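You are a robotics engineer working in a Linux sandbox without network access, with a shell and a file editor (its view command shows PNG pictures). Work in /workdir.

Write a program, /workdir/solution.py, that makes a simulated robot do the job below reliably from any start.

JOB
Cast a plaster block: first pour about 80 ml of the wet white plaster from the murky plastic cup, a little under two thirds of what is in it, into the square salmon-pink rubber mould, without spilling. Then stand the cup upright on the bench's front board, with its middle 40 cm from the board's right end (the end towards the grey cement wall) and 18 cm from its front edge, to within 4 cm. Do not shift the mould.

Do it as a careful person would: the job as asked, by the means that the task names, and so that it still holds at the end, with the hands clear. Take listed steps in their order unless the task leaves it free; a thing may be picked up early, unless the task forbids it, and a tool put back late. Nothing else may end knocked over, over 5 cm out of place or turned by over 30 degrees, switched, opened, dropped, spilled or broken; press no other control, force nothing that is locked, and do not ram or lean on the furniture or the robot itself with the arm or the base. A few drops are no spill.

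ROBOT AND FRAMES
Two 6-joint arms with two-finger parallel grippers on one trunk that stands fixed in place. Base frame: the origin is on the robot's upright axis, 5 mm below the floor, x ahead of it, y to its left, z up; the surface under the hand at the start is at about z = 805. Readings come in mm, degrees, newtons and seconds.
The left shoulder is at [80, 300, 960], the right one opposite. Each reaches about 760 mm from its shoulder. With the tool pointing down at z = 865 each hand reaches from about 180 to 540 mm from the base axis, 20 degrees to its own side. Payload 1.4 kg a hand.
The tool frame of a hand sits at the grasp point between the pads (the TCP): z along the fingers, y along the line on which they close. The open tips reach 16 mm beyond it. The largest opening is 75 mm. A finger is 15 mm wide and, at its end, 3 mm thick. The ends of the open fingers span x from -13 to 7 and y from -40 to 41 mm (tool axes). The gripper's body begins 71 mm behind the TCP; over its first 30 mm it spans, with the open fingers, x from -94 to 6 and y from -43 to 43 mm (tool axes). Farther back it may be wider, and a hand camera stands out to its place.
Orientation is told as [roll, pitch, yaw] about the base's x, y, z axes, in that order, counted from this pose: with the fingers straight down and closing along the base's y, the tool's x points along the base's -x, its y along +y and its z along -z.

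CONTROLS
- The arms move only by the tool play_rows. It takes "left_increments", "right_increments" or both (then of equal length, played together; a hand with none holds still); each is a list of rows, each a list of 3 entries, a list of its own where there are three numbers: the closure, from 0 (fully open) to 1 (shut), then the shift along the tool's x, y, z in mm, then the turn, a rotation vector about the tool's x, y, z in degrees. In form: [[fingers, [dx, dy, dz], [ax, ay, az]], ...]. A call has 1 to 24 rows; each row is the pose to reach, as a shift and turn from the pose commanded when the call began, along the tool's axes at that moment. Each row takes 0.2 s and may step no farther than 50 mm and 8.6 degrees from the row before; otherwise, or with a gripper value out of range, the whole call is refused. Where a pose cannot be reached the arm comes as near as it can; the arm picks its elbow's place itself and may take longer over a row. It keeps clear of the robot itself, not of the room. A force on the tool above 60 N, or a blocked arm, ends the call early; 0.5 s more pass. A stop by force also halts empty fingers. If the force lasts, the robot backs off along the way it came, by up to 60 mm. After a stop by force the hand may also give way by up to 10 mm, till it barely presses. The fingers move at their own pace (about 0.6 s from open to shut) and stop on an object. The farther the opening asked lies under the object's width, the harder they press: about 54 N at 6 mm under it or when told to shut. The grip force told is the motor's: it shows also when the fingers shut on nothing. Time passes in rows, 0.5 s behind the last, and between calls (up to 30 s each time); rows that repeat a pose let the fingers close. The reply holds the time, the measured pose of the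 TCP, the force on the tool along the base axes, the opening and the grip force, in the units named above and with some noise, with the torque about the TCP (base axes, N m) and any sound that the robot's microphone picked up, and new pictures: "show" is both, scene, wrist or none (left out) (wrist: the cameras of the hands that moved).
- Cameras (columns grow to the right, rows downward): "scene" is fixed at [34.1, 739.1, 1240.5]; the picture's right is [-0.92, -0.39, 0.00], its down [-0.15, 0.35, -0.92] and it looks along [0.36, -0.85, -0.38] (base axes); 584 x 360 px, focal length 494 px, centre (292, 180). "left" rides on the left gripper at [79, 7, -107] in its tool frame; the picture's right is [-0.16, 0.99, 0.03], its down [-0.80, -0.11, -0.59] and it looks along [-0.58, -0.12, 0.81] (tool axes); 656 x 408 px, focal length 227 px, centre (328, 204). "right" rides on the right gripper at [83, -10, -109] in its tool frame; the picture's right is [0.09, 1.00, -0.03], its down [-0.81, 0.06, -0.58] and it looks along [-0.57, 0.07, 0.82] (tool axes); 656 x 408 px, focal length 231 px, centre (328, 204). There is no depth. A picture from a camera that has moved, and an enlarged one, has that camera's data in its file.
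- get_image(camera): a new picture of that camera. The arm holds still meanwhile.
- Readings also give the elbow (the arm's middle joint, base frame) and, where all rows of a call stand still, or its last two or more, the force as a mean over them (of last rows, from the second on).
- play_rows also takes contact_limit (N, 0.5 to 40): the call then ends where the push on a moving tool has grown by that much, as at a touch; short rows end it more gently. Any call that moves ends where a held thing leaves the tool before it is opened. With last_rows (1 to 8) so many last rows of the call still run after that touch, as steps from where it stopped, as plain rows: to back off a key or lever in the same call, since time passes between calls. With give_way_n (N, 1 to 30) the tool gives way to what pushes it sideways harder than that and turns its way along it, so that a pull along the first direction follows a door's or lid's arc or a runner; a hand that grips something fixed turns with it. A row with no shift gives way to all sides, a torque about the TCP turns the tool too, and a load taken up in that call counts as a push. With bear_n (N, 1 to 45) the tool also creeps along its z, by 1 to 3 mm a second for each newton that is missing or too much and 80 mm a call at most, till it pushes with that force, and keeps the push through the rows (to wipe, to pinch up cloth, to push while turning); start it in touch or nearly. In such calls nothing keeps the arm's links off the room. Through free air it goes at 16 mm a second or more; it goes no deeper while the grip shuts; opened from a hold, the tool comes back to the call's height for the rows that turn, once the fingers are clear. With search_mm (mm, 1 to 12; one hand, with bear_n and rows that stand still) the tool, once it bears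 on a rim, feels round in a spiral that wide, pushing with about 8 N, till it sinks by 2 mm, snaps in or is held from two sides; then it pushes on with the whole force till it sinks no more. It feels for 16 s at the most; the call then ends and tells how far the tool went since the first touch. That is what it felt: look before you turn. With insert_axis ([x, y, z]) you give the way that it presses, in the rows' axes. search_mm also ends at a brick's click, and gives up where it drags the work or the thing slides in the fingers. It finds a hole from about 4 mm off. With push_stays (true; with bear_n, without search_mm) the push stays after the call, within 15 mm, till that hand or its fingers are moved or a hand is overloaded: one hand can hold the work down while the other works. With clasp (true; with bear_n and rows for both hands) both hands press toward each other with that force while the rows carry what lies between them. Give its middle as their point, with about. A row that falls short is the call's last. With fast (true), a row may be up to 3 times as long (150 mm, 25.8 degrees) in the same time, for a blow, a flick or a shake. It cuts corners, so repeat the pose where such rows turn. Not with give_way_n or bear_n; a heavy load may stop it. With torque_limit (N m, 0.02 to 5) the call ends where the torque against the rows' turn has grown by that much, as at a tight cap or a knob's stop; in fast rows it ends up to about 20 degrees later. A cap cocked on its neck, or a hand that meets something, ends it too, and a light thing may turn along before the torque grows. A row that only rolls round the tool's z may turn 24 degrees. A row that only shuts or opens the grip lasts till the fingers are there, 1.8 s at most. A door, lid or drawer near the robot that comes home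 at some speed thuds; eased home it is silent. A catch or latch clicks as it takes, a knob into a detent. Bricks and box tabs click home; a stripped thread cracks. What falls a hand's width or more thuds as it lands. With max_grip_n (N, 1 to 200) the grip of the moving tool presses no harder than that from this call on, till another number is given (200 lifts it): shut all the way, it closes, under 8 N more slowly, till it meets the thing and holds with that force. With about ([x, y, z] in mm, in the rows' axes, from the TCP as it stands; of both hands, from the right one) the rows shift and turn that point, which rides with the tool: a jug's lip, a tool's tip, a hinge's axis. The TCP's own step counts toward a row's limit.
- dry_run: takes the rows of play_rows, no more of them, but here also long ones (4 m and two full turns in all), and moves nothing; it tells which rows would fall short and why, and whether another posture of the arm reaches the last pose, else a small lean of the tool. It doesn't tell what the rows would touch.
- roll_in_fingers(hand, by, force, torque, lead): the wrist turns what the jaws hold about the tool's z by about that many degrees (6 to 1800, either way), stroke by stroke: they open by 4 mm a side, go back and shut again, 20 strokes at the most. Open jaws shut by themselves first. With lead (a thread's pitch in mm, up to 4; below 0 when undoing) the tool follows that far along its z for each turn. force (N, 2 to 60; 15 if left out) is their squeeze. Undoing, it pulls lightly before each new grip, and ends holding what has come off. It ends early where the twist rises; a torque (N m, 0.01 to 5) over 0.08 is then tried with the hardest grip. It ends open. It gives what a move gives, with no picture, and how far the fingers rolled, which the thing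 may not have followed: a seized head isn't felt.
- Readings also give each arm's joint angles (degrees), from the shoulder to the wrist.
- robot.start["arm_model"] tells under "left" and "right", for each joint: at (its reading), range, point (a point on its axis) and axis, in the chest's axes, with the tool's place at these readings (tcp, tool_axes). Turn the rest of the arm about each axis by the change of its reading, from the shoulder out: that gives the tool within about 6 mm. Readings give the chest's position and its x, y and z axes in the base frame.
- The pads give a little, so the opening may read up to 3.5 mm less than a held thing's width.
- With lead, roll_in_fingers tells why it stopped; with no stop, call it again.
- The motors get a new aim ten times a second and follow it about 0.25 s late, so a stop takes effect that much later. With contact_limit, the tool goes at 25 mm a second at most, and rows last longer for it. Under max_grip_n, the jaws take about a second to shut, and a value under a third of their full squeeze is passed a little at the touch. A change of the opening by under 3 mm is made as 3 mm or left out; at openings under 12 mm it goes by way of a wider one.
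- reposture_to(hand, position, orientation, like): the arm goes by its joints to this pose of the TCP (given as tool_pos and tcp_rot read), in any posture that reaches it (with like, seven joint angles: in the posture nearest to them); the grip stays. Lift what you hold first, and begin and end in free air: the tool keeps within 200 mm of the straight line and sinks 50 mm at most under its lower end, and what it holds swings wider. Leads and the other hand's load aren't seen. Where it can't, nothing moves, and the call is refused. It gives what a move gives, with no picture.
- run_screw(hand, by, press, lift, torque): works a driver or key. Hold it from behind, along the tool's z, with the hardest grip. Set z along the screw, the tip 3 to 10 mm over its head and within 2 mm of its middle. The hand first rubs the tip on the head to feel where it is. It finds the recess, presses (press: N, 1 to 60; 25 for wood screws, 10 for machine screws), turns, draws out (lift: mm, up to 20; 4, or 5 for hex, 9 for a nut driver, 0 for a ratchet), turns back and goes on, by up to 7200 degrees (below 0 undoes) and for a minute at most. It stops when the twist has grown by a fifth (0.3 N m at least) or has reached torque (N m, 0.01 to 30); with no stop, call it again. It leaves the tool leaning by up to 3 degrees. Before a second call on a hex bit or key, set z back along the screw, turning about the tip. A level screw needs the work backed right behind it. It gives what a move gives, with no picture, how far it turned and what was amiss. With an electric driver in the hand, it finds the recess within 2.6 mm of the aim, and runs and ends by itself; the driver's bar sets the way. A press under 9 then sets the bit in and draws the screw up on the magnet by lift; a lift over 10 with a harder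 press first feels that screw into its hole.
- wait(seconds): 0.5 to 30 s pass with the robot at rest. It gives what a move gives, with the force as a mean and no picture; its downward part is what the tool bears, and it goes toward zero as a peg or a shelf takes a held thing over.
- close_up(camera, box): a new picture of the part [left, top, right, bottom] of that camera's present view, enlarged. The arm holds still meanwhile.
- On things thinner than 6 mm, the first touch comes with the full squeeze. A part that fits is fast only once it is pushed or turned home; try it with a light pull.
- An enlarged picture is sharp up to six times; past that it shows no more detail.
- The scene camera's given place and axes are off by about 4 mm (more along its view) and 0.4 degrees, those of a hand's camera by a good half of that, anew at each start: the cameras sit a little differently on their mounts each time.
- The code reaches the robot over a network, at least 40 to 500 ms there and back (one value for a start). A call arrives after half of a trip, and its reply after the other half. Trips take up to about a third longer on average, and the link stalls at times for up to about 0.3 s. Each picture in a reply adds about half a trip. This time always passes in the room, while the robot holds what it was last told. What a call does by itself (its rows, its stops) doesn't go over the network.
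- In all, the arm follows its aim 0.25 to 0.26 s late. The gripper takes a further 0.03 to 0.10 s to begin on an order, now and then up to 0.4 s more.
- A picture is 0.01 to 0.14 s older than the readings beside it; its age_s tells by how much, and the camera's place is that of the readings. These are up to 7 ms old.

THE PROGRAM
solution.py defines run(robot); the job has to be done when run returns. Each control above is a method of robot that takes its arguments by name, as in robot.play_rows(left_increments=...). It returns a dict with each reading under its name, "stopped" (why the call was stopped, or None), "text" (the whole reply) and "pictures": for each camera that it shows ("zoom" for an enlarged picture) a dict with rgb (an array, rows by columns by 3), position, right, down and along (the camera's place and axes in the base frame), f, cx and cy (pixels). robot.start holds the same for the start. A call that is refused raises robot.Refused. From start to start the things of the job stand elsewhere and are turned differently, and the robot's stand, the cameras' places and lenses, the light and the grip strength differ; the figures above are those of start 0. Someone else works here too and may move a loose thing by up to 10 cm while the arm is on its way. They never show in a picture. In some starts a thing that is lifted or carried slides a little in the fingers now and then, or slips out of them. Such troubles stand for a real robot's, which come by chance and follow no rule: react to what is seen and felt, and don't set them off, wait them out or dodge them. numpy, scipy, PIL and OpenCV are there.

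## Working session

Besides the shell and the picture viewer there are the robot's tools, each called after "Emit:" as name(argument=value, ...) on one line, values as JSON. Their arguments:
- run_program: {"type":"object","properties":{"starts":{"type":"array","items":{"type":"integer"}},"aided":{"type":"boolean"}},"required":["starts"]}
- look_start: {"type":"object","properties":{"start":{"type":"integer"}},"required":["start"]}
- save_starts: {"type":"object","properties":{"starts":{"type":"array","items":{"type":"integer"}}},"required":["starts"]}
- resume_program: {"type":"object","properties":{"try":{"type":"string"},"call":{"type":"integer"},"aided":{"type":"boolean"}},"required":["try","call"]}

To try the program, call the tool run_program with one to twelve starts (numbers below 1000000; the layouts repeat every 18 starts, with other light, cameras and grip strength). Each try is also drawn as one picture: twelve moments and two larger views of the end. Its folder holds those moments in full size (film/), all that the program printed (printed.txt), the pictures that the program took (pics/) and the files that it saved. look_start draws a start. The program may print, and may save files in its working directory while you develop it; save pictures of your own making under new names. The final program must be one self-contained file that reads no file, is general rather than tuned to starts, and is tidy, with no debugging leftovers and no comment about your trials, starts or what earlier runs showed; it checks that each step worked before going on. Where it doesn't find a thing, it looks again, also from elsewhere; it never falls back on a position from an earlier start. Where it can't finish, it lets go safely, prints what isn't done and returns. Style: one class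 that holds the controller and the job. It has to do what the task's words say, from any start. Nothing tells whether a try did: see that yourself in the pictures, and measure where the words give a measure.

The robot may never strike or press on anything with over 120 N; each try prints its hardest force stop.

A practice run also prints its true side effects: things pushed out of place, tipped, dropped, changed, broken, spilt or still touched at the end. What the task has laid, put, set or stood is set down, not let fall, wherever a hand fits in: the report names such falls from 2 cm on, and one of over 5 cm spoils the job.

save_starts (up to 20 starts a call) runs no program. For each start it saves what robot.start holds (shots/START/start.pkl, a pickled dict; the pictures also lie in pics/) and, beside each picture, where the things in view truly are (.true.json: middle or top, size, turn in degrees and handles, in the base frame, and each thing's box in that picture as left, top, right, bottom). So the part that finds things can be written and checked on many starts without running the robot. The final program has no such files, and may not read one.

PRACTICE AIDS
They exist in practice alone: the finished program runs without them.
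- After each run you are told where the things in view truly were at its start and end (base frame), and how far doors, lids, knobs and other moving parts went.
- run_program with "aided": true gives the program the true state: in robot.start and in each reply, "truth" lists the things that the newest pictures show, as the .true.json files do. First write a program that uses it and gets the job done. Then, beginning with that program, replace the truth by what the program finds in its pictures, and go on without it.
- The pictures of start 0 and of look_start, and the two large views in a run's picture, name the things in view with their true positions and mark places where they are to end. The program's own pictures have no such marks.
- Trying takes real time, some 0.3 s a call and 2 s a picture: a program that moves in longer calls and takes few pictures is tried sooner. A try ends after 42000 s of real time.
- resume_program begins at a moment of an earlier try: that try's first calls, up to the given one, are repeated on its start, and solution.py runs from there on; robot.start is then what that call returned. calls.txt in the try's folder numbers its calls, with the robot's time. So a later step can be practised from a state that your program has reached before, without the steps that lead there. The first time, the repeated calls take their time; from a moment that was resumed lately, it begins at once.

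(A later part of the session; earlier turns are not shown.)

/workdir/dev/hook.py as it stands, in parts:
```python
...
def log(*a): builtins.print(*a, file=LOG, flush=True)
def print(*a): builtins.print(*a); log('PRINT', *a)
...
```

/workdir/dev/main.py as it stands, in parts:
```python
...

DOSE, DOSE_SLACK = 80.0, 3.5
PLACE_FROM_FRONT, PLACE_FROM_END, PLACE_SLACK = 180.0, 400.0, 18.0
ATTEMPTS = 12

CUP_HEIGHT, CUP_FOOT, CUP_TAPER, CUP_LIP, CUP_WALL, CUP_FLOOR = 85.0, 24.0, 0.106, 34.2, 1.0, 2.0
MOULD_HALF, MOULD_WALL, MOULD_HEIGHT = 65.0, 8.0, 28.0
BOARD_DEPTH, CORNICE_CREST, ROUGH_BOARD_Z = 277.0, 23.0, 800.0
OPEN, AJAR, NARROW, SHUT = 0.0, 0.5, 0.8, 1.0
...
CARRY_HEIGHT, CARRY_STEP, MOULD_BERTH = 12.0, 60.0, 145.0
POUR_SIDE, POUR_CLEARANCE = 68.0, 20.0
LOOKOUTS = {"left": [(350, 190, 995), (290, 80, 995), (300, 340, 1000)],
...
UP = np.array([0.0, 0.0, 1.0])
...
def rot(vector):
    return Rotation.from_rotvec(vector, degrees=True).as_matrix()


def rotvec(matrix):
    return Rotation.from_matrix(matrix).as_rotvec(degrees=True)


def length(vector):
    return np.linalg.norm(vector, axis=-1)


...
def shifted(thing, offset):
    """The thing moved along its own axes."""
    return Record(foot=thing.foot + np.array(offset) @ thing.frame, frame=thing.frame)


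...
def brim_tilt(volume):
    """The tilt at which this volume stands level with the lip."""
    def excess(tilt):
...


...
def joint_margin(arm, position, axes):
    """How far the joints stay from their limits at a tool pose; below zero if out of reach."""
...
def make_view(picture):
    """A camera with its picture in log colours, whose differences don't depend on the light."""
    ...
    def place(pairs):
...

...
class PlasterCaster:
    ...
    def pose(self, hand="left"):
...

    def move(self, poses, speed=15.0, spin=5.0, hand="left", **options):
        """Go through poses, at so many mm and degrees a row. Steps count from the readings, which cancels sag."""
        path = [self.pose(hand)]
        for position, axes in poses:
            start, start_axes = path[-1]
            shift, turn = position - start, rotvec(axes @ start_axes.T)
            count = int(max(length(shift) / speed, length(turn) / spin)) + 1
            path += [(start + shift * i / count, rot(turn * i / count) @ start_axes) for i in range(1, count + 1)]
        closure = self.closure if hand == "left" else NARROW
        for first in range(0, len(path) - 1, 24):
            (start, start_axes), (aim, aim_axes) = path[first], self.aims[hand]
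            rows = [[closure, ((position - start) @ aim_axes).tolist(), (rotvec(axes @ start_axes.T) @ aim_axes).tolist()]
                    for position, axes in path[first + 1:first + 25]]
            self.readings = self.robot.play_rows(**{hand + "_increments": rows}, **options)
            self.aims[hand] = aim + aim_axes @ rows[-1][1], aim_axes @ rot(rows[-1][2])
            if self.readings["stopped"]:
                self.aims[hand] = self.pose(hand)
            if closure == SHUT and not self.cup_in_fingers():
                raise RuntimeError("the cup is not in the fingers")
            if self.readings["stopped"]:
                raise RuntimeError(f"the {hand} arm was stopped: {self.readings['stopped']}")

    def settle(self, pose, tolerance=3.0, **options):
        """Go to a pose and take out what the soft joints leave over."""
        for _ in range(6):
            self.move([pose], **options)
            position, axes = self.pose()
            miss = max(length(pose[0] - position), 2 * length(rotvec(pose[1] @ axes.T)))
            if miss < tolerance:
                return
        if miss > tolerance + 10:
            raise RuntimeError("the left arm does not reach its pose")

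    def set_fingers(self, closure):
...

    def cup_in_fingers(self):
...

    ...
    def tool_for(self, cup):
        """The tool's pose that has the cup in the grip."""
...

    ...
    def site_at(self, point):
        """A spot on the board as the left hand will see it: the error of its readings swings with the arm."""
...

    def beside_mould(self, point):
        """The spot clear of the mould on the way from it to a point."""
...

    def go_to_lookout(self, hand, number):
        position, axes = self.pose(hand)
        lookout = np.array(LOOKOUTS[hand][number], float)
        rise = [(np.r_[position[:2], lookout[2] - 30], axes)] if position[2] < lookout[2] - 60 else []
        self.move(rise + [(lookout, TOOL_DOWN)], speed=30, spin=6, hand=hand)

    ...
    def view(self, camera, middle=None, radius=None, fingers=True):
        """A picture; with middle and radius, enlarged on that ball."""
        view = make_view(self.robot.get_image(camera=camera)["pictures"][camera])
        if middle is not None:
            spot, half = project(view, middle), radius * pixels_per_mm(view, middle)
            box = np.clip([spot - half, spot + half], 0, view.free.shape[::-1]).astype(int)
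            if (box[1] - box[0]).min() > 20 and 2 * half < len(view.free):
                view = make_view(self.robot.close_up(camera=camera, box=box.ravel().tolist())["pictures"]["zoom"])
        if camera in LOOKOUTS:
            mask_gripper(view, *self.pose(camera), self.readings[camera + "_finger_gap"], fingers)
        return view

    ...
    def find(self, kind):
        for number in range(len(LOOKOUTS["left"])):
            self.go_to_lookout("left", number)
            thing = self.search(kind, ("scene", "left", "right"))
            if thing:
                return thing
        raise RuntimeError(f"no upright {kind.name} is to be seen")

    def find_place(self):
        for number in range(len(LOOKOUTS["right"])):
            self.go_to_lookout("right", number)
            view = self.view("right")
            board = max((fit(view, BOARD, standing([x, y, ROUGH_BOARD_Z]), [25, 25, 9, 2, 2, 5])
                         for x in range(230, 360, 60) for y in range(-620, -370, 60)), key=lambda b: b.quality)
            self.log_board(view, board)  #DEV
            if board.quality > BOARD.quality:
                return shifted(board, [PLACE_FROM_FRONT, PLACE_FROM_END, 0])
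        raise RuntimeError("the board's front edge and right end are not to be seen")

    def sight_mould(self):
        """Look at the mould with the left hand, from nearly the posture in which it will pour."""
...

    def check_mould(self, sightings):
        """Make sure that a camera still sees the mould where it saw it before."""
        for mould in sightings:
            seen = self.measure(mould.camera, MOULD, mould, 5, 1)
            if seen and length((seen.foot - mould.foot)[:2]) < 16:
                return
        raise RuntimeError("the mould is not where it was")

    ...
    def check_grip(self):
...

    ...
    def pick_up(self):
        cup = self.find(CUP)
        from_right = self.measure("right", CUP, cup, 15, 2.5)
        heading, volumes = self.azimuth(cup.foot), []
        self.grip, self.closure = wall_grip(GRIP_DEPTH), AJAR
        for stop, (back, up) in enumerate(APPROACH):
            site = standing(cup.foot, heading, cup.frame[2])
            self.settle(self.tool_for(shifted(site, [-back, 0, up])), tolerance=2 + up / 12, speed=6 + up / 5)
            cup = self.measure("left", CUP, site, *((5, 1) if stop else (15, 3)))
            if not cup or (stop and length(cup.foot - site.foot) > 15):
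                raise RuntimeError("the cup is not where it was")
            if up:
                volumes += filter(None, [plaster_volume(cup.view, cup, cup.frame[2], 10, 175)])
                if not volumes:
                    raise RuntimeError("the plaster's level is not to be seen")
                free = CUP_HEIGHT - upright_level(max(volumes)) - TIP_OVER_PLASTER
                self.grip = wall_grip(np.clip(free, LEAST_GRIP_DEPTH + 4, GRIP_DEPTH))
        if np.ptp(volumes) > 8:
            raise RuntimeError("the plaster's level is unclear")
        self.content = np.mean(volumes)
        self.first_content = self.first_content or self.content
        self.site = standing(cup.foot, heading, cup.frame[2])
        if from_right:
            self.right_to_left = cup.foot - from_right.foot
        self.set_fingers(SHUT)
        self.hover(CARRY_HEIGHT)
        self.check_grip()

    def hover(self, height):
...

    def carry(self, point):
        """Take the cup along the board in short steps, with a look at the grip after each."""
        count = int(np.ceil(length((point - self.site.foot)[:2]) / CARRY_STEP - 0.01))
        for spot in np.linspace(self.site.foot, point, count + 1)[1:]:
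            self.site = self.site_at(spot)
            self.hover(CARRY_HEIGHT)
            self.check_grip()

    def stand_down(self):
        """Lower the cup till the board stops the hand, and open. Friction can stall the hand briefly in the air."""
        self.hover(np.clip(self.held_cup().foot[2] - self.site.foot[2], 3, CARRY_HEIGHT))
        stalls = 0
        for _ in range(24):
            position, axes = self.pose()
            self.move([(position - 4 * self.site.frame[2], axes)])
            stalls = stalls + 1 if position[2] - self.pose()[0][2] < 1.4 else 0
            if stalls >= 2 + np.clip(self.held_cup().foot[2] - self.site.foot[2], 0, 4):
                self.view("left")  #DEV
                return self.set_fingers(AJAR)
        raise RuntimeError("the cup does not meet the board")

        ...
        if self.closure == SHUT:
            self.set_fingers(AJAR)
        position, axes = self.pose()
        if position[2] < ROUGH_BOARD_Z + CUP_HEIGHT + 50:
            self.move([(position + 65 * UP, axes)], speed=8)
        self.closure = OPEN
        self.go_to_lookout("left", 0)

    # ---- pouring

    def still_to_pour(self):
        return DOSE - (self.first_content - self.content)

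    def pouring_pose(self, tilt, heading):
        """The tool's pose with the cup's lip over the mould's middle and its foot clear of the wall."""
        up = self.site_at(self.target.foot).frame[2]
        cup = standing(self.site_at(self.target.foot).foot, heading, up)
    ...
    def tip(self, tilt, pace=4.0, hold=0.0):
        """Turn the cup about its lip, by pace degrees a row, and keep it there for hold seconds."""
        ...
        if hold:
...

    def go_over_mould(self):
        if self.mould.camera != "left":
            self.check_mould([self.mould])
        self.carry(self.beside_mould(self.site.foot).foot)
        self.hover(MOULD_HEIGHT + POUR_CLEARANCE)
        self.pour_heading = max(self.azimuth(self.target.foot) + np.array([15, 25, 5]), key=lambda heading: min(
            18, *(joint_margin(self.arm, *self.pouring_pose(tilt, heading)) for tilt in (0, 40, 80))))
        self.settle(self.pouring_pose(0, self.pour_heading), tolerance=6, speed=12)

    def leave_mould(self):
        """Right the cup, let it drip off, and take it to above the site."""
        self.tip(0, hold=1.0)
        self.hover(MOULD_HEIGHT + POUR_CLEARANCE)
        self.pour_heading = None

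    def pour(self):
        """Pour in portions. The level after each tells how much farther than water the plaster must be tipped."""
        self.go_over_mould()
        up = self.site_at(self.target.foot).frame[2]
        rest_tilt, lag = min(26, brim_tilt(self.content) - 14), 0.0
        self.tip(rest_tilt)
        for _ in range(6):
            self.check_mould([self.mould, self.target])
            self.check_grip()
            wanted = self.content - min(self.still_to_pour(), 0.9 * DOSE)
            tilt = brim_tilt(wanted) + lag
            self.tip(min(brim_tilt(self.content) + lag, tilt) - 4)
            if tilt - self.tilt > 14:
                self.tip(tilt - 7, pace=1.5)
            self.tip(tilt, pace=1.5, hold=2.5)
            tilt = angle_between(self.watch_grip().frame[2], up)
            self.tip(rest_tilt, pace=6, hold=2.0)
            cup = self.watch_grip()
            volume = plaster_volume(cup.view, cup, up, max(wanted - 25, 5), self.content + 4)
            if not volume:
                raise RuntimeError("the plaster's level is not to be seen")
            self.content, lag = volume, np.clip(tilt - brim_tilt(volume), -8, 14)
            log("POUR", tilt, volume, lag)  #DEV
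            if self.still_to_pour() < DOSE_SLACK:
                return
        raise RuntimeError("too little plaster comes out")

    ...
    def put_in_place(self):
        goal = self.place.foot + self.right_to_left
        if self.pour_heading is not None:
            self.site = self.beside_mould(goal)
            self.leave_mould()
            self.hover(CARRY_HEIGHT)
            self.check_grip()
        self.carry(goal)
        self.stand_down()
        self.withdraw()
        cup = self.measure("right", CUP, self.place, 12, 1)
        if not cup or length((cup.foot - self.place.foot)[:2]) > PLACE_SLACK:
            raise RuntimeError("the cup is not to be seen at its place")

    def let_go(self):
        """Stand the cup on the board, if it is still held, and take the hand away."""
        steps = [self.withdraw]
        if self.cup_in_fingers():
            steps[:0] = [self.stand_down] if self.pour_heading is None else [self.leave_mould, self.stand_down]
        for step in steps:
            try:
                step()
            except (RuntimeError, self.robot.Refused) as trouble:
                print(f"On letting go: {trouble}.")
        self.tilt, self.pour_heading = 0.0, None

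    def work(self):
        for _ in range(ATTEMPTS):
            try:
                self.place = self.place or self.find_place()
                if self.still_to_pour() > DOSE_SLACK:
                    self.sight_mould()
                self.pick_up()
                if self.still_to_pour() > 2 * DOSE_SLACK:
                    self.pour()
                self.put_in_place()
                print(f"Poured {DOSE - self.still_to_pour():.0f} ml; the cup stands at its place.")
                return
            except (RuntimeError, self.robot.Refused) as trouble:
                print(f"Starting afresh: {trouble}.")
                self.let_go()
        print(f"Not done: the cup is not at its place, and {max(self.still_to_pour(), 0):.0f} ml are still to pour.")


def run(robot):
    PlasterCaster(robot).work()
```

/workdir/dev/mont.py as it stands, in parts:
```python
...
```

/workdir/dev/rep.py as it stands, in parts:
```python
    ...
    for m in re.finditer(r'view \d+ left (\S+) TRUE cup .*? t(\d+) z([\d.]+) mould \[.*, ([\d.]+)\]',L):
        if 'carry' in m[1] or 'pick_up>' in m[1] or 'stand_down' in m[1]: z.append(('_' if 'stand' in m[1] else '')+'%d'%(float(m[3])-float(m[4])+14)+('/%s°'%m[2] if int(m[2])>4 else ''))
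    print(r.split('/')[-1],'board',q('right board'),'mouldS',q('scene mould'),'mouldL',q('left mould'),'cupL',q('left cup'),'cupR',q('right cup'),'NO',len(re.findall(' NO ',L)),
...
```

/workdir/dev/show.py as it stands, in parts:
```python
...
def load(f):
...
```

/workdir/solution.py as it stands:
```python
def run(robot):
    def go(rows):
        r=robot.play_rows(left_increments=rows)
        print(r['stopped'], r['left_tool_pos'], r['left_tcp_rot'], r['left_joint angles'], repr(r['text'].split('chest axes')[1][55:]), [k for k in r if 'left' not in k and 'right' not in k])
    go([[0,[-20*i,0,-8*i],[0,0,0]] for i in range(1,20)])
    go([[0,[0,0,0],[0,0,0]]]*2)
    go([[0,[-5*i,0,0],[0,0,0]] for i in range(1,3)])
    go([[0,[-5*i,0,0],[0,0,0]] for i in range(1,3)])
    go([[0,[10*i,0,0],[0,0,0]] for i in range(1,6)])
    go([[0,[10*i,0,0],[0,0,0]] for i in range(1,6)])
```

```bash
cd /workdir/dev && python3 - <<'E'
s=open('main.py').read()
def rep(a,b):
    global s
    assert s.count(a)==1,(s.count(a),a)
    s=s.replace(a,b)
rep('''            self.aims[hand] = aim + aim_axes @ rows[-1][1], aim_axes @ rot(rows[-1][2])
            if self.readings["stopped"]:
                self.aims[hand] = self.pose(hand)
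            if closure == SHUT and not self.cup_in_fingers():
                raise RuntimeError("the cup is not in the fingers")
            if self.readings["stopped"]:
                raise RuntimeError(f"the {hand} arm was stopped: {self.readings['stopped']}")
''','''            stopped = self.readings["stopped"]
            self.aims[hand] = self.pose(hand) if stopped else (aim + aim_axes @ rows[-1][1], aim_axes @ rot(rows[-1][2]))
            if closure == SHUT and not self.cup_in_fingers():
                raise RuntimeError("the cup is not in the fingers")
            if stopped:
                raise RuntimeError(stopped)
            if self.miss(self.aims[hand], hand) > MOST_LAG:
                self.slacken(hand)
                raise RuntimeError(f"the {hand} arm does not follow")
''')
rep('''    def move(self, poses''','''    def miss(self, pose, hand="left"):
        """How far the hand is from a pose; a degree counts as 2 mm."""
        position, axes = self.pose(hand)
        return max(length(pose[0] - position), 2 * length(rotvec(pose[1] @ axes.T)))

    def move(self, poses''')
rep('''            position, axes = self.pose()
            miss = max(length(pose[0] - position), 2 * length(rotvec(pose[1] @ axes.T)))
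            if miss < tolerance:
                return
        if miss > tolerance + 10:
            raise RuntimeError("the left arm does not reach its pose")
''','''            if self.miss(pose) < tolerance:
                return
        if self.miss(pose) > tolerance + 10:
            raise RuntimeError("the left arm does not reach its pose")

    def slacken(self, hand="left"):
        """Command the pose that the hand has, so that the soft joints no longer push."""
        self.aims[hand] = self.pose(hand)
        self.readings = self.robot.reposture_to(
            hand=hand, position=self.readings[hand + "_tool_pos"], orientation=self.readings[hand + "_tcp_rot"],
            like=self.readings[hand + "_joint angles"])
        log("SLACK", self.readings["clock"], self.pose(hand)[0] - self.aims[hand][0], self.readings[hand + "_contact_force"], self.readings["text"].split("chest axes")[1][55:])  #DEV
''')
a=s.index('    def stand_down(self):');b=s.index('    # ---- pouring')
s=s[:a]+'''    def lower(self):
        """Go down till the board bears the cup and holds the hand back; friction alone stalls it only briefly."""
        (start, axes), up, stalls = self.pose(), self.site.frame[2], 0
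        for _ in range(40):
            position = self.pose()[0]
            self.move([(start + up * ((position - start) @ up - 4), axes)])
            stalls = stalls + 1 if position[2] - self.pose()[0][2] < 1.4 else 0
            if stalls >= (3 if position[2] - self.aims["left"][0][2] > PRESS_LAG else 12):
                self.view("left")  #DEV
                return
        raise RuntimeError("the cup does not meet the board")

    def withdraw(self):
        if self.closure == SHUT:
            self.slacken()
            self.set_fingers(AJAR)
        position, axes = self.pose()
        if position[2] < ROUGH_BOARD_Z + CUP_HEIGHT + 50:
            self.move([(position + 45 * UP - 35 * axes[:, 2], axes)], speed=8)
        self.closure = OPEN
        self.go_to_lookout("left", 0)

'''+s[b:]
s=s.replace('self.stand_down','self.lower')
rep('''            self.site = self.site_at(spot)
            self.hover(CARRY_HEIGHT)
''','''            self.site = self.within_reach(self.site_at(spot))
            self.hover(CARRY_HEIGHT)
''')
rep('''    def go_to_lookout(''','''    def within_reach(self, site):
        """The site, drawn as much nearer as it takes to keep the arm from stretching out with the cup."""
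        for nearer in range(0, 150, 5):
            if joint_margin(self.arm, *self.tool_for(shifted(site, [15 - nearer, 0, 25]))) > 0:
                return self.site_at(shifted(site, [-nearer, 0, 0]).foot)
        raise RuntimeError("the cup's way is out of reach")

    def go_to_lookout(''')
rep('''POUR_SIDE, POUR''','''PRESS_LAG, MOST_LAG = 14.0, 60.0  # of the hand behind its command
POUR_SIDE, POUR''')
open('main.py','w').write(s)
E
sed -i "s/'stand_down' in m\[1\]/'lower' in m[1]/; s/'stand' in m\[1\]/'lower' in m[1]/" rep.py
cat main.py hook.py > ../solution.py
```

```text
(no output)
```

Emit:
run_program(starts=[1,8,7,4], aided=true)

```text
start 1: the program ran to its end; ended at 115 s after 118 calls; force stops 0; side effects: none; picture: runs/020_start1/film.png
truly, at the start (base frame, mm): murky plastic cup middle [445.0, -17.0, 837.0], turned 49.0 degrees; square block mould middle [424.0, 237.0, 809.0], turned -46.0 degrees; right of the front board top [476.0, -211.0, 795.0], turned -89.0 degrees
truly, at the end (base frame, mm): murky plastic cup middle [517.0, -85.0, 837.0], turned 45.0 degrees; square block mould middle [424.0, 237.0, 809.0], turned -46.0 degrees; right of the front board top [476.0, -211.0, 795.0], turned -89.0 degrees
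Poured 77 ml; the cup stands at its place.

start 8: the program ran to its end; ended at 114 s after 125 calls; force stops 0; side effects: none; picture: runs/020_start8/film.png
truly, at the start (base frame, mm): murky plastic cup middle [505.0, -52.0, 836.0], turned -128.0 degrees; square block mould middle [534.0, 203.0, 808.0], turned -106.0 degrees; right of the front board top [471.0, -277.0, 794.0], turned -94.0 degrees
truly, at the end (base frame, mm): murky plastic cup middle [530.0, -151.0, 836.0], turned -131.0 degrees; square block mould middle [534.0, 203.0, 808.0], turned -106.0 degrees; right of the front board top [471.0, -277.0, 794.0], turned -94.0 degrees
Poured 80 ml; the cup stands at its place.

start 7: the program ran to its end; ended at 226 s after 186 calls; force stops 0; side effects: none; picture: runs/020_start7/film.png
truly, at the start (base frame, mm): murky plastic cup middle [415.0, -101.0, 838.0], turned -157.0 degrees; square block mould middle [464.0, 239.0, 809.0], turned -175.0 degrees; right of the front board top [462.0, -279.0, 795.0], turned -90.0 degrees; front cornice mould middle [662.0, 376.0, 811.0], turned -90.0 degrees; back cornice mould middle [822.0, 376.0, 811.0], turned -90.0 degrees
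truly, at the end (base frame, mm): murky plastic cup middle [499.0, -153.0, 838.0], turned -167.0 degrees; square block mould middle [464.0, 239.0, 809.0], turned -175.0 degrees; right of the front board top [462.0, -279.0, 795.0], turned -90.0 degrees; front cornice mould middle [662.0, 376.0, 811.0], turned -90.0 degrees
Starting afresh: the cup is not to be seen at its place.
Poured 78 ml; the cup stands at its place.

start 4: the program ran to its end; ended at 107 s after 119 calls; force stops 0; side effects: none; picture: runs/020_start4/film.png
truly, at the start (base frame, mm): murky plastic cup middle [424.0, -27.0, 852.0], turned 77.0 degrees; square block mould middle [478.0, 215.0, 823.0], turned -16.0 degrees; right of the front board top [409.0, -291.0, 809.0], turned -96.0 degrees; front cornice mould middle [678.0, 338.0, 825.0], turned -96.0 degrees; back cornice mould middle [837.0, 321.0, 825.0], turned -96.0 degrees
truly, at the end (base frame, mm): murky plastic cup middle [468.0, -167.0, 852.0], turned 64.0 degrees; square block mould middle [478.0, 215.0, 823.0], turned -16.0 degrees; right of the front board top [409.0, -291.0, 809.0], turned -96.0 degrees; front cornice mould middle [678.0, 338.0, 825.0], turned -96.0 degrees
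Poured 79 ml; the cup stands at its place.
```

```bash
cd /workdir/dev && python3 rep.py 020; for s in 1 8; do echo == $s; grep 'lower\|withdraw\|SLACK\|PRINT\|right put_in' ../runs/020_start$s/log.txt | sed -e 's/^mv [0-9]* //' -e 's/put_in_place>//' -e 's/  */ /g' -e 's/\[ /[/g' -e 's/>settle//' | cut -c1-165 ; done
```

```text
020_start1 board 1.83 mouldS 0.96 mouldL 1.15 cupL 1.60 cupR 1.78 NO 0 V 124 123 70 47 45 48 minscore 2.5 lag 4.7 4.5 
      z 0 14 11 10 8 11 9 11 _-1
020_start4 board 2.11 mouldS 0.93 mouldL 1.06 cupL 1.58 cupR 1.73 NO 0 V 124 123 68 45 48 47 minscore 2.42 lag 4.0 3.8 
      z 0 6 14 10 13 10 12 12 _0
020_start7 board 2.00 mouldS 1.02 mouldL 1.16 cupL 0.59 cupR 1.39 NO 1 V 123 123 59 44 45 45 45 44 minscore 2.4 lag 1.9 1.3 
      z 0 7 13 13 15 15 17 18 18 19 16 _0 0 0 11 14 _0
020_start8 board 1.94 mouldS 0.96 mouldL 1.01 cupL 1.66 cupR 1.86 NO 0 V 123 129 59 45 46 46 minscore 2.59 lag 1.5 1.0 
      z 0 5 15 10 12 10 12 11 10 _0
== 1
t 98.2 l lower [493. -102.3 879.6] err [-0.5 -1.1 0.2] [0.3 0.3 -0.1] lead [3. -4.5 1.8] [-0.3 -1.1 -0.2] F [-5.2, 6.5, -1.2] gap 6.3 46.8 tilt 0.0
t 99.0 l lower [494.3 -103.7 877.1] err [1. -2.5 1.5] [-0.2 -0.3 -0. ] lead [2.1 -2.1 0.2] [-0. -0.8 -0.2] F [2.7, -2.2, 0.2] gap 6.3 46.6 tilt 0.0
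t 99.8 l lower [493.7 -102.3 874.3] err [0.4 -1. 1.2] [-0. -0.2 0. ] lead [1.6 -1.1 -1. ] [0. -0.5 -0.2] F [1.9, -1.9, 0.0] gap 6.3 46.9 tilt 0.0
t 100.7 l lower [494. -102. 872.2] err [0.8 -0.7 1.9] [-0.1 -0.1 -0.2] lead [0.8 -0.4 -2.9] [0.1 -0.4 -0. ] F [3.5, -3.8, 1.6] gap 6.3 46.7 tilt 0.0
t 101.5 l lower [493.5 -102.9 871.9] err [0.4 -1.5 3.7] [-0.2 -0.4 -0.2] lead [0.4 1.1 -6.6] [0.3 0. 0.2] F [2.8, -1.8, 2.2] gap 6.3 46.4 tilt 0.0
t 102.3 l lower [495. -102.7 871.6] err [1.9 -1.3 3.7] [-0.4 -0.6 -0.1] lead [-1.6 2.5 -10.3] [0.7 0.6 0.3] F [-1.0, -0.1, 2.5] gap 6.3 46.4 tilt 0.0
t 103.2 l lower [496.1 -103. 871.4] err [3. -1.6 3.8] [-0.6 -1.1 -0. ] lead [-4.6 4.1 -14. ] [1.4 1.6 0.3] F [0.7, -1.7, 2.9] gap 6.3 46.6 tilt 0.0
 view 33 left lower TRUE cup [517.0, -84.0, 838.0] t1 z794.0 mould [424.0, 237.0, 809.0]
SLACK 104.2 [0.6 0.1 0.5] [-4.5, 5.1, 0.0] 
t 106.2 l withdraw>set_fingers [496.4 -103.2 871.9] err [-0.3 -0.3 0. ] [-0.1 -0.1 -0. ] lead [-0.3 0.2 -0.5] [0.1 0.1 -0.1] F [1.8, -1.9, -0.1] gap 37.4 0.0 tilt 0.
t 108.9 l withdraw [477. -86.5 929.7] err [-0.1 2. -12.5] [0.8 0.9 -0.2] lead [-0.2 -1.8 12. ] [-0.8 -0.8 0.1] F [2.0, -1.2, -1.9] gap 37.4 0.0 tilt 0.0
t 112.1 l withdraw>go_to_lookout [350.9 187. 1004.8] err [0.9 -3. 9.8] [0.6 -1.3 -0.4] lead [-1.1 1.2 2.2] [-0.5 0.2 0.6] F [5.9, -3.4, 2.9] gap 75.0 0.0 tilt 0.0
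 view 34 right put_in_place TRUE cup [517.0, -85.0, 837.0] t0 z795.0 mould [424.0, 237.0, 809.0]
PRINT Poured 77 ml; the cup stands at its place.
== 8
t 97.8 l lower [499.4 -177. 892. ] err [0.8 -1. 0.6] [-0.1 -0. -0.1] lead [-0.7 -4.7 2. ] [-0.5 -0.6 -0.4] F [6.9, -7.3, 0.3] gap 6.1 37.2 tilt 0.0
t 98.6 l lower [498. -175.8 886.4] err [-0.6 0.3 -1.5] [0.2 0.2 -0.1] lead [-0.1 -5. 3.5] [-0.7 -0.8 -0.3] F [2.9, -2.4, 1.2] gap 6.1 37.6 tilt 0.0
t 99.4 l lower [498.7 -176.7 885.8] err [-0.1 -0.4 3.4] [-0.1 -0. -0.1] lead [-0. -4.6 0.2] [-0.6 -0.8 -0.2] F [0.5, -0.9, 0.3] gap 6.1 37.7 tilt 0.0
t 100.2 l lower [499.7 -177.9 885.7] err [0.9 -1.6 3.9] [-0.5 -0.4 -0.1] lead [-1. -3.1 -3.8] [-0.1 -0.4 -0.1] F [3.9, -4.7, 2.3] gap 6.1 38.0 tilt 0.0
t 100.9 l lower [500.6 -179.3 885.4] err [1.8 -2.9 3.8] [-0.7 -1. 0.2] lead [-2.8 -0.1 -7.5] [0.6 0.6 -0.3] F [-2.9, 5.0, 1.0] gap 6.1 37.4 tilt 0.0
t 101.7 l lower [500.8 -179.1 885.2] err [2. -2.7 4. ] [-0.8 -1. 0.2] lead [-4.8 2.6 -11.5] [1.4 1.6 -0.5] F [-0.5, 0.0, 1.0] gap 6.1 37.7 tilt 0.0
t 102.5 l lower [500.9 -177.7 885.2] err [2.1 -1.3 4.2] [-0.6 -0.7 0.1] lead [-6.9 3.9 -15.6] [2. 2.3 -0.6] F [-3.4, 4.2, 0.3] gap 6.1 36.8 tilt 0.0
 view 34 left lower TRUE cup [529.0, -150.0, 837.0] t1 z794.0 mould [534.0, 203.0, 808.0]
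SLACK 103.4 [0.7 -0.3 0.5] [-4.7, 5.1, 0.0] 
t 105.4 l withdraw>set_fingers [501. -177.2 885.1] err [-0.6 0.8 -0.6] [0.2 0.2 0.1] lead [-0.1 -0.5 0.1] [-0.2 0. -0.2] F [-3.0, 3.1, -1.1] gap 37.1 0.1 tilt 0.0
t 108.0 l withdraw [482.3 -160.9 945.2] err [2.6 -1. -6.7] [0.3 0.2 -0.2] lead [-2.7 0.5 6.8] [-0.5 -0.2 0. ] F [2.3, -2.0, -1.3] gap 37.1 0.1 tilt 0.0
t 111.2 l withdraw>go_to_lookout [349. 189.6 999.8] err [-1. -0.4 4.8] [0.2 -0.6 0.2] lead [-1.7 0.9 2. ] [-0.2 0.1 0. ] F [6.4, -3.2, 2.9] gap 75.0 0.0 tilt 0.0
 view 35 right put_in_place TRUE cup [530.0, -151.0, 836.0] t0 z794.0 mould [534.0, 203.0, 808.0]
PRINT Poured 80 ml; the cup stands at its place.
```

```bash
cd /workdir/dev && grep 'GRIP\|PRINT\|view.*\(carry\|lower\|right put\)\|FIT.*right cup\|FIT.* NO\|mv.*pour>tip' ../runs/020_start7/log.txt | sed -e 's/^mv [0-9]* //' -e 's/put_in_place>//' -e 's/  */ /g' -e 's/\[ /[/g' -e 's/>settle//' -e 's/mould \[.*//' -e 's/check_grip>watch_grip//' | cut -c1-175; python3 show.py '020_start7' 'pick_up( |>check).*' 5 360 260 n 6:
```

```text
 FIT 11 right cup ok q1.67 [421. -109.1 788.6] d [5.7 -7.8 -9.3] turn [-1.7 1.2 -0. ] tilt 2.1
 GRIP tcp in cup [2.6 -28. 75.5] rot [0.5 2.8 -0. ] gap 9.0 t 51.5 pick_up> tilt 0
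 view 18 left pour>go_over_mould>carry> TRUE cup [417.0, -46.0, 852.0] t1 z808.0 
 GRIP tcp in cup [2. -28.1 75.6] rot [0.5 2.5 -0. ] gap 9.0 t 56.8 pour>go_over_mould>carry> tilt 0
 view 19 left pour>go_over_mould>carry> TRUE cup [425.0, 6.0, 851.0] t0 z808.0 
 GRIP tcp in cup [2.1 -27.8 76.2] rot [0.5 2.4 -0. ] gap 9.0 t 59.9 pour>go_over_mould>carry> tilt 0
 view 20 left pour>go_over_mould>carry> TRUE cup [434.0, 55.0, 853.0] t0 z810.0 
 GRIP tcp in cup [2.3 -27.8 75.7] rot [0.6 2.4 -0. ] gap 9.0 t 63.0 pour>go_over_mould>carry> tilt 0
 view 21 left pour>go_over_mould>carry> TRUE cup [446.0, 108.0, 853.0] t1 z810.0 
 GRIP tcp in cup [2.7 -28.2 75.2] rot [0.5 2.6 -0. ] gap 9.0 t 66.1 pour>go_over_mould>carry> tilt 0
t 75.7 l pour>tip [453.9 182.2 940.9] err [-3.4 2.4 -11.7] [1.4 2. 0.7] lead [8.4 -1.6 16.3] [-1.5 -3. 0.3] F [-1.2, -1.1, -4.9] gap 7.2 40.3 tilt 26.0
 GRIP tcp in cup [0.8 -29.5 76.5] rot [1. 9.7 -0.1] gap 7.2 t 75.7 pour> tilt 26
t 79.4 l pour>tip [457.2 184. 962.2] err [0.5 0.5 7.1] [-0.6 -1. 1. ] lead [7.8 -2.1 9.2] [-1.2 -1.7 0.1] F [-5.1, -0.1, -2.5] gap 6.9 40.0 tilt 36.6
t 83.1 l pour>tip [464.1 195.7 949.6] err [3. -0.1 1.5] [0.7 -0.3 1.3] lead [4.8 -2. 7.7] [-1.9 -1.2 -0.6] F [-2.8, -1.5, -0.3] gap 6.9 40.2 tilt 56.2
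t 84.9 l pour>tip [466.1 200.5 945.9] err [2.8 -0.7 2.8] [-0.4 -0.8 0.1] lead [2. -1.3 5. ] [-1.5 -0.3 -0.5] F [-1.4, 0.0, 0.4] gap 6.9 39.5 tilt 63.2
 GRIP tcp in cup [0.6 -29.3 76.6] rot [0.7 9.8 -0.1] gap 6.9 t 88.3 pour>watch_grip tilt 63
t 91.7 l pour>tip [456.6 179.1 953. ] err [1.3 -0.2 -1.4] [-1.4 1.3 -0.6] lead [0.7 -1.1 6.4] [-0.1 -1.2 -0.2] F [3.6, -0.8, -1.2] gap 6.9 38.4 tilt 26.0
 GRIP tcp in cup [0.6 -29.1 76.9] rot [1. 10.1 -0.1] gap 6.9 t 94.5 pour>watch_grip tilt 26
 GRIP tcp in cup [0.4 -29.2 77. ] rot [1. 10. -0.1] gap 6.9 t 94.5 pour> tilt 26
t 100.9 l pour>tip [458.8 198.8 948.2] err [-2.8 0.3 1.8] [1.2 -0.6 0.5] lead [3.6 -1.3 4.5] [-1.4 -0.6 -0.1] F [-2.2, -0.6, -0.8] gap 6.6 38.5 tilt 58.9
t 103.0 l pour>tip [465.2 204.4 939.2] err [0.8 -1. -0.4] [0.2 -0.3 0.1] lead [2.7 -0.3 4.9] [-1.6 -0.2 -0. ] F [-2.2, -0.7, -0.1] gap 6.6 38.3 tilt 67.4
 GRIP tcp in cup [0.3 -29.3 76.6] rot [0.3 10. -0.1] gap 6.6 t 106.2 pour>watch_grip tilt 67
t 109.6 l pour>tip [458.4 179.3 955.2] err [3.4 0. 0.7] [-1.5 0.8 -0.4] lead [-0.6 -0.3 4.1] [-0. -0.9 -0.1] F [4.7, -0.9, -0.2] gap 6.6 36.7 tilt 26.0
 GRIP tcp in cup [0.9 -29.5 76.9] rot [0.3 10.5 -0.1] gap 6.6 t 112.4 pour>watch_grip tilt 26
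 GRIP tcp in cup [-1.3 -30. 78.3] rot [-0.8 16.8 -0.2] gap 5.7 t 123.9  tilt 0
 view 31 left carry> TRUE cup [481.0, 58.0, 856.0] t1 z812.0 
 GRIP tcp in cup [-1.6 -30. 78.8] rot [-0.9 16.6 -0.2] gap 5.7 t 126.8 carry> tilt 0
 view 32 left carry> TRUE cup [483.0, 6.0, 857.0] t1 z813.0 
 GRIP tcp in cup [-1.7 -30.1 78.8] rot [-0.5 16.7 -0.1] gap 5.7 t 129.9 carry> tilt 0
 view 33 left carry> TRUE cup [485.0, -46.0, 857.0] t1 z813.0 
 GRIP tcp in cup [-1.2 -30.1 78.7] rot [-0.6 16.8 -0.2] gap 5.7 t 133.1 carry> tilt 0
 view 34 left carry> TRUE cup [492.0, -96.0, 857.0] t1 z814.0 
 GRIP tcp in cup [-1.8 -30.3 78.5] rot [-0.5 16.8 -0.1] gap 5.7 t 136.3 carry> tilt 0
 view 35 left carry> TRUE cup [477.0, -134.0, 854.0] t1 z811.0 
 GRIP tcp in cup [-1.7 -30. 78.7] rot [-0.8 16.9 -0.2] gap 5.7 t 139.0 carry> tilt 0
 view 36 left lower TRUE cup [480.0, -138.0, 838.0] t1 z795.0 
 view 37 right put_in_place TRUE cup [481.0, -139.0, 838.0] t0 z795.0 
 FIT 37 right cup ok q1.49 [485.3 -150.1 789. ] d [-20.9 11.3 -0.1] turn [-0. 1.1 0. ] tilt 1.7
PRINT Starting afresh: the cup is not to be seen at its place.
 FIT 41 left cup NO q0.59 [603.5 252.6 792.3] d [-21.5 -2.4 -7.7] turn [-0.9 -6.4 0.1] tilt 6.4
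 FIT 43 right cup ok q1.56 [485.1 -150. 788.8] d [3.5 -10.9 -9.1] turn [-1.7 0.9 -0. ] tilt 1.8
 GRIP tcp in cup [3.2 -27.1 75. ] rot [-0.8 -0.1 -0. ] gap 9.9 t 197.7 pick_up> tilt 0
 view 49 left carry> TRUE cup [495.0, -150.0, 852.0] t0 z809.0 
 GRIP tcp in cup [2.7 -26.9 74.5] rot [-0.9 -0. -0. ] gap 9.9 t 201.6 carry> tilt 0
 view 50 left lower TRUE cup [499.0, -153.0, 838.0] t1 z795.0 
 view 51 right put_in_place TRUE cup [499.0, -153.0, 838.0] t0 z795.0 
 FIT 51 right cup ok q1.39 [503.6 -164.7 788.2] d [-2.7 -3.2 -0.8] turn [-0. 1. 0.] tilt 1.7
PRINT Poured 78 ml; the cup stands at its place.
 FIT 53 right cup ok q1.40 [503.6 -164.6 788. ] d [-2.6 -3.1 -1.1] turn [-0.1 1.2 0. ] tilt 1.8
6
```

View /tmp/m.png

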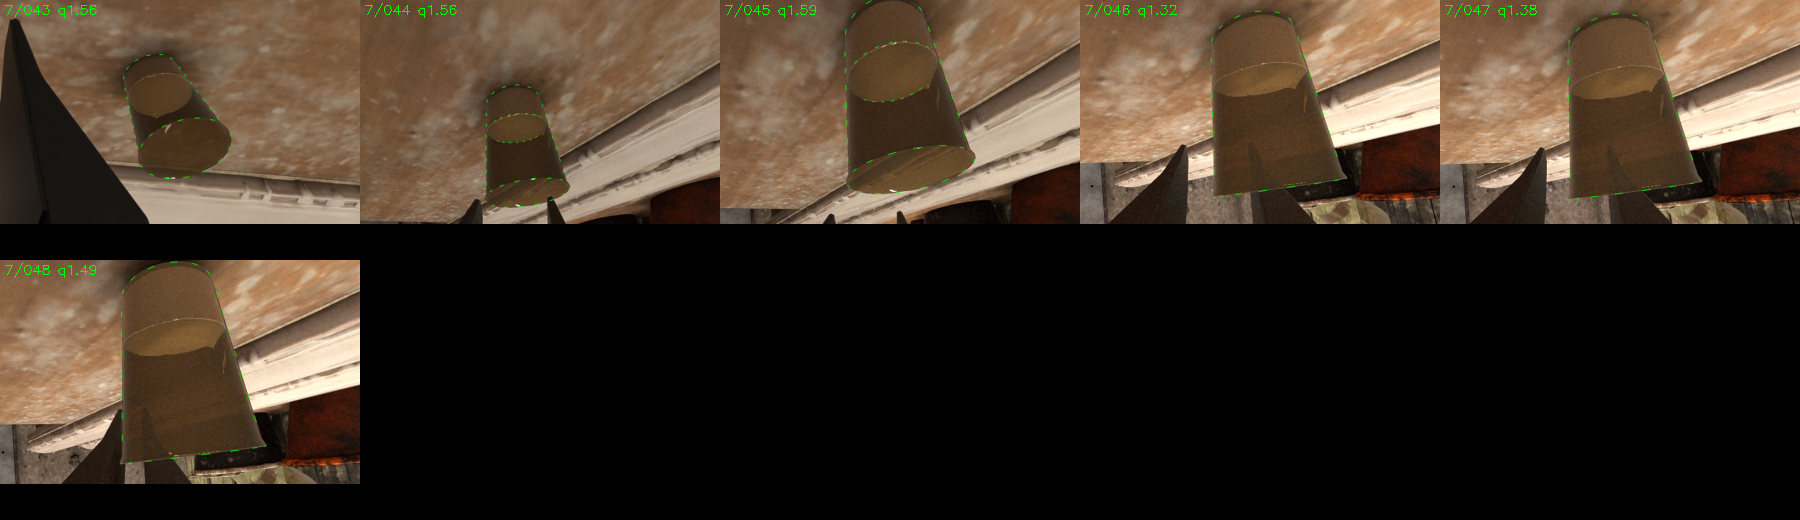

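```bash
cd /workdir/dev && python3 - <<'E'
import json,glob,re
S=set()
for f in glob.glob('../shots/*/pics/*.true.json'):
    d=json.load(open(f)); d=d if isinstance(d,list) else d.get('things',d)
    for t in d:
        if 'cup' in t['name'] or 'block' in t['name'] or 'board' in t['name']: S.add((t['name'],str(t.get('size'))))
print(S)
for r in sorted(glob.glob('../runs/0*/log.txt')):
    L=open(r).read().split('set_fingers')[0]
    c=set(re.findall(r'TRUE cup (\[.*?\])',L)); 
    if len(c)>1 and r>'../runs/012': print(r,len(c),list(c)[:4])
E
python3 - <<'E'
s=open('/workdir/dev/main.py').read()
def rep(a,b):
    global s
    assert s.count(a)==1,(s.count(a),a)
    s=s.replace(a,b)
rep('''        view = make_view(self.robot.get_image(camera=camera)["pictures"][camera])
''','''        self.readings = {**self.readings, **self.robot.get_image(camera=camera)}
        view = make_view(self.readings["pictures"][camera])
''')
rep('''                view = make_view(self.robot.close_up(camera=camera, box=box.ravel().tolist())["pictures"]["zoom"])
''','''                self.readings.update(self.robot.close_up(camera=camera, box=box.ravel().tolist()))
                view = make_view(self.readings["pictures"]["zoom"])
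''')
rep('raise RuntimeError(f"no upright','raise LookupError(f"no upright')
rep('''raise RuntimeError("the board's front''','''raise LookupError("the board's front''')
rep('''        self.content = np.mean(volumes)
''','''        self.content = volumes[0]
''')
rep('''    def check_mould(self, sightings):
        """Make sure that a camera still sees the mould where it saw it before."""
        for mould in sightings:
''','''    def check_mould(self):
        """Make sure that a camera still sees the mould where it saw it before."""
        for mould in (self.mould, self.target):
''')
rep('''    def carry(self, point):
        """Take the cup along the board in short steps, with a look at the grip after each."""
''','''    def carry(self, point, before_step=lambda: None):
        """Take the cup along the board in short steps, with a look at the grip after each."""
''')
rep('''            self.site = self.within_reach(self.site_at(spot))
''','''            before_step()
            self.site = self.within_reach(self.site_at(spot))
''')
rep('''        if self.mould.camera != "left":
            self.check_mould([self.mould])
        self.carry(self.beside_mould(self.site.foot).foot)
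''','''        self.carry(self.beside_mould(self.site.foot).foot, self.check_mould)
''')
rep('self.check_mould([self.mould, self.target])','self.check_mould()')
rep('''        """Right the cup, let it drip off, and take it to above the site."""
        self.tip(0, hold=1.0)
        self.hover(MOULD_HEIGHT + POUR_CLEARANCE)
        self.pour_heading = None
''','''        """If the cup is over the mould: right it, let it drip off, and take it to just above the site."""
        if self.pour_heading is not None:
            self.tip(0, hold=1.0)
            self.hover(MOULD_HEIGHT + POUR_CLEARANCE)
            self.pour_heading = None
            self.check_grip()
            self.hover(CARRY_HEIGHT)
''')
rep('''            self.leave_mould()
            self.hover(CARRY_HEIGHT)
            self.check_grip()
''','''            self.leave_mould()
''')
rep('''            self.content, lag = volume, np.clip(tilt - brim_tilt(volume), -8, 14)
''','''            self.content = volume + TILTED_SHORTFALL
            lag = np.clip(tilt - brim_tilt(self.content), -8, 14)
''')
rep('''DOSE, DOSE_SLACK = 80.0, 3.5
''','''DOSE, DOSE_SLACK = 80.0, 3.5
TILTED_SHORTFALL = 2.0  # how much emptier the cup reads while it leans
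''')
a=s.index('    def let_go(self):');b=s.index('def run(robot)')
s=s[:a]+'''    def let_go(self):
        """Stand the cup on the board, if it is still held, and take the hand away."""
        for step in (self.watch_grip, self.leave_mould, self.watch_grip, self.leave_mould, self.lower, self.withdraw):
            try:
                if self.cup_in_fingers() or step == self.withdraw:
                    step()
            except (RuntimeError, self.robot.Refused) as trouble:
                print(f"On letting go: {trouble}.")
        self.tilt, self.pour_heading = 0.0, None

    def work(self):
        for _ in range(ATTEMPTS):
            try:
                self.place = self.place or self.find_place()
                if self.still_to_pour() > DOSE_SLACK:
                    self.sight_mould()
                self.pick_up()
                if self.still_to_pour() > 2 * DOSE_SLACK:
                    self.pour()
                self.put_in_place()
                print(f"Poured {DOSE - self.still_to_pour():.0f} ml; the cup stands at its place.")
                return
            except (RuntimeError, self.robot.Refused) as trouble:
                print(f"Starting afresh: {trouble}.")
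                self.let_go()
            except LookupError as trouble:
                print(f"Giving up: {trouble}.")
                break
        print(f"Not done: the cup is not at its place, and {max(self.still_to_pour(), 0):.0f} ml are still to pour.")


'''+s[b:]
open('/workdir/dev/main.py','w').write(s)
E
cat main.py hook.py > ../solution.py
cat > res.py <<'E'
import sys,glob,re,pickle
import numpy as np
for r in sorted(glob.glob(f'/workdir/runs/{sys.argv[1]}_*'),key=lambda s:(s.split('start')[0],int(s.split('start')[1]))):
    L=open(r+'/log.txt').read();V=sorted(glob.glob(r+'/v_*.pkl'))
    T=pickle.load(open(V[-1],'rb'))['T'];T0=pickle.load(open(V[0],'rb'))['T']
    b=T['right of the front board'];k=[x for x in b if 'yaw' in x or 'turn' in x][0];a=np.radians(b[k]);top=b.get('top') or b['centre']
    g=np.array(top[:2])+np.array([[np.cos(a),-np.sin(a)],[np.sin(a),np.cos(a)]])@[-130.5,40]
    c=T['murky plastic cup'];e=np.array(c['centre'][:2])-g
    dm=np.array(T['square block mould']['centre'])-T0['square block mould']['centre']
    def q(p): 
        v=[float(x) for x in re.findall(p+r'(?: ok)? q(-?\d\.\d+)',L.split('END')[0])]
        return '%.2f'%min(v) if v else '-'
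    z=[float(m[2])-float(m[3])+14 for m in re.finditer(r'view \d+ left (\S*carry\S*) TRUE cup .*? t\d+ z([\d.]+) mould \[.*, ([\d.]+)\]',L)] or [0]
    zl=[float(m[2])-float(m[3])+14 for m in re.finditer(r'view \d+ left (\S*lower) TRUE cup .*? t\d+ z([\d.]+) mould \[.*, ([\d.]+)\]',L)] or [0]
    lead=max(np.linalg.norm(np.array(x.split(),float)) for x in re.findall(r'lead \[(.*?)\]',L))
    print(r.split('start')[-1],'err %+.0f %+.0f'%tuple(e),'t%d'%c['tilt'],'dm %.0f'%np.linalg.norm(dm),'q',q('right board'),q('scene mould'),q('left mould'),q('left cup'),q('right cup'),'NO',''.join(a[0]+b[0]+' ' for a,b in re.findall(r'(\w+) (\w+) NO ',L)[:8]),
      'V',' '.join('%.0f'%float(x) if x!='None' else x for x in re.findall(r'LEVEL \d+ (\S+)',L)[:16]),'s',min([float(x) for x in re.findall(r'score (\S+)',L.split('END')[0])] or [0]),'lag',' '.join('%.0f'%float(x) for x in re.findall(r'POUR \S+ \S+ (\S+)',L)),'z %d..%d/%d'%(min(z),max(z),max(zl)),'lead %d'%lead)
E
python3 res.py 020
```

```text
{('murky plastic cup', '[69.0, 67.0, 85.0]'), ('right of the front board', '[400.0, 240.0]'), ('square block mould', '[130.0, 130.0, 28.0]')}
../runs/017_start7/log.txt 2 ['[415.0, -101.0, 838.0]', '[414.0, -101.0, 838.0]']
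../runs/018_start7/log.txt 2 ['[415.0, -101.0, 838.0]', '[412.0, -99.0, 838.0]']
../runs/020_start7/log.txt 2 ['[411.0, -99.0, 838.0]', '[415.0, -101.0, 838.0]']
1 err +3 -5 t0 dm 0 q 1.83 0.96 1.15 1.60 1.78 NO  V 124 123 70 47 45 48 s 2.5 lag 5 5 z 8..11/-1 lead 28
4 err +6 -2 t0 dm 0 q 2.11 0.93 1.06 1.58 1.76 NO  V 124 123 68 45 48 47 s 2.42 lag 4 4 z 10..14/0 lead 24
7 err -3 -4 t0 dm 0 q 2.00 1.02 1.16 1.32 1.39 NO lc  V 123 123 59 44 45 45 45 44 s 2.4 lag 2 1 z 13..19/0 lead 26
8 err +10 -1 t0 dm 0 q 1.94 0.96 1.01 1.66 1.86 NO  V 123 129 59 45 46 46 s 2.59 lag 1 1 z 10..15/0 lead 32
```

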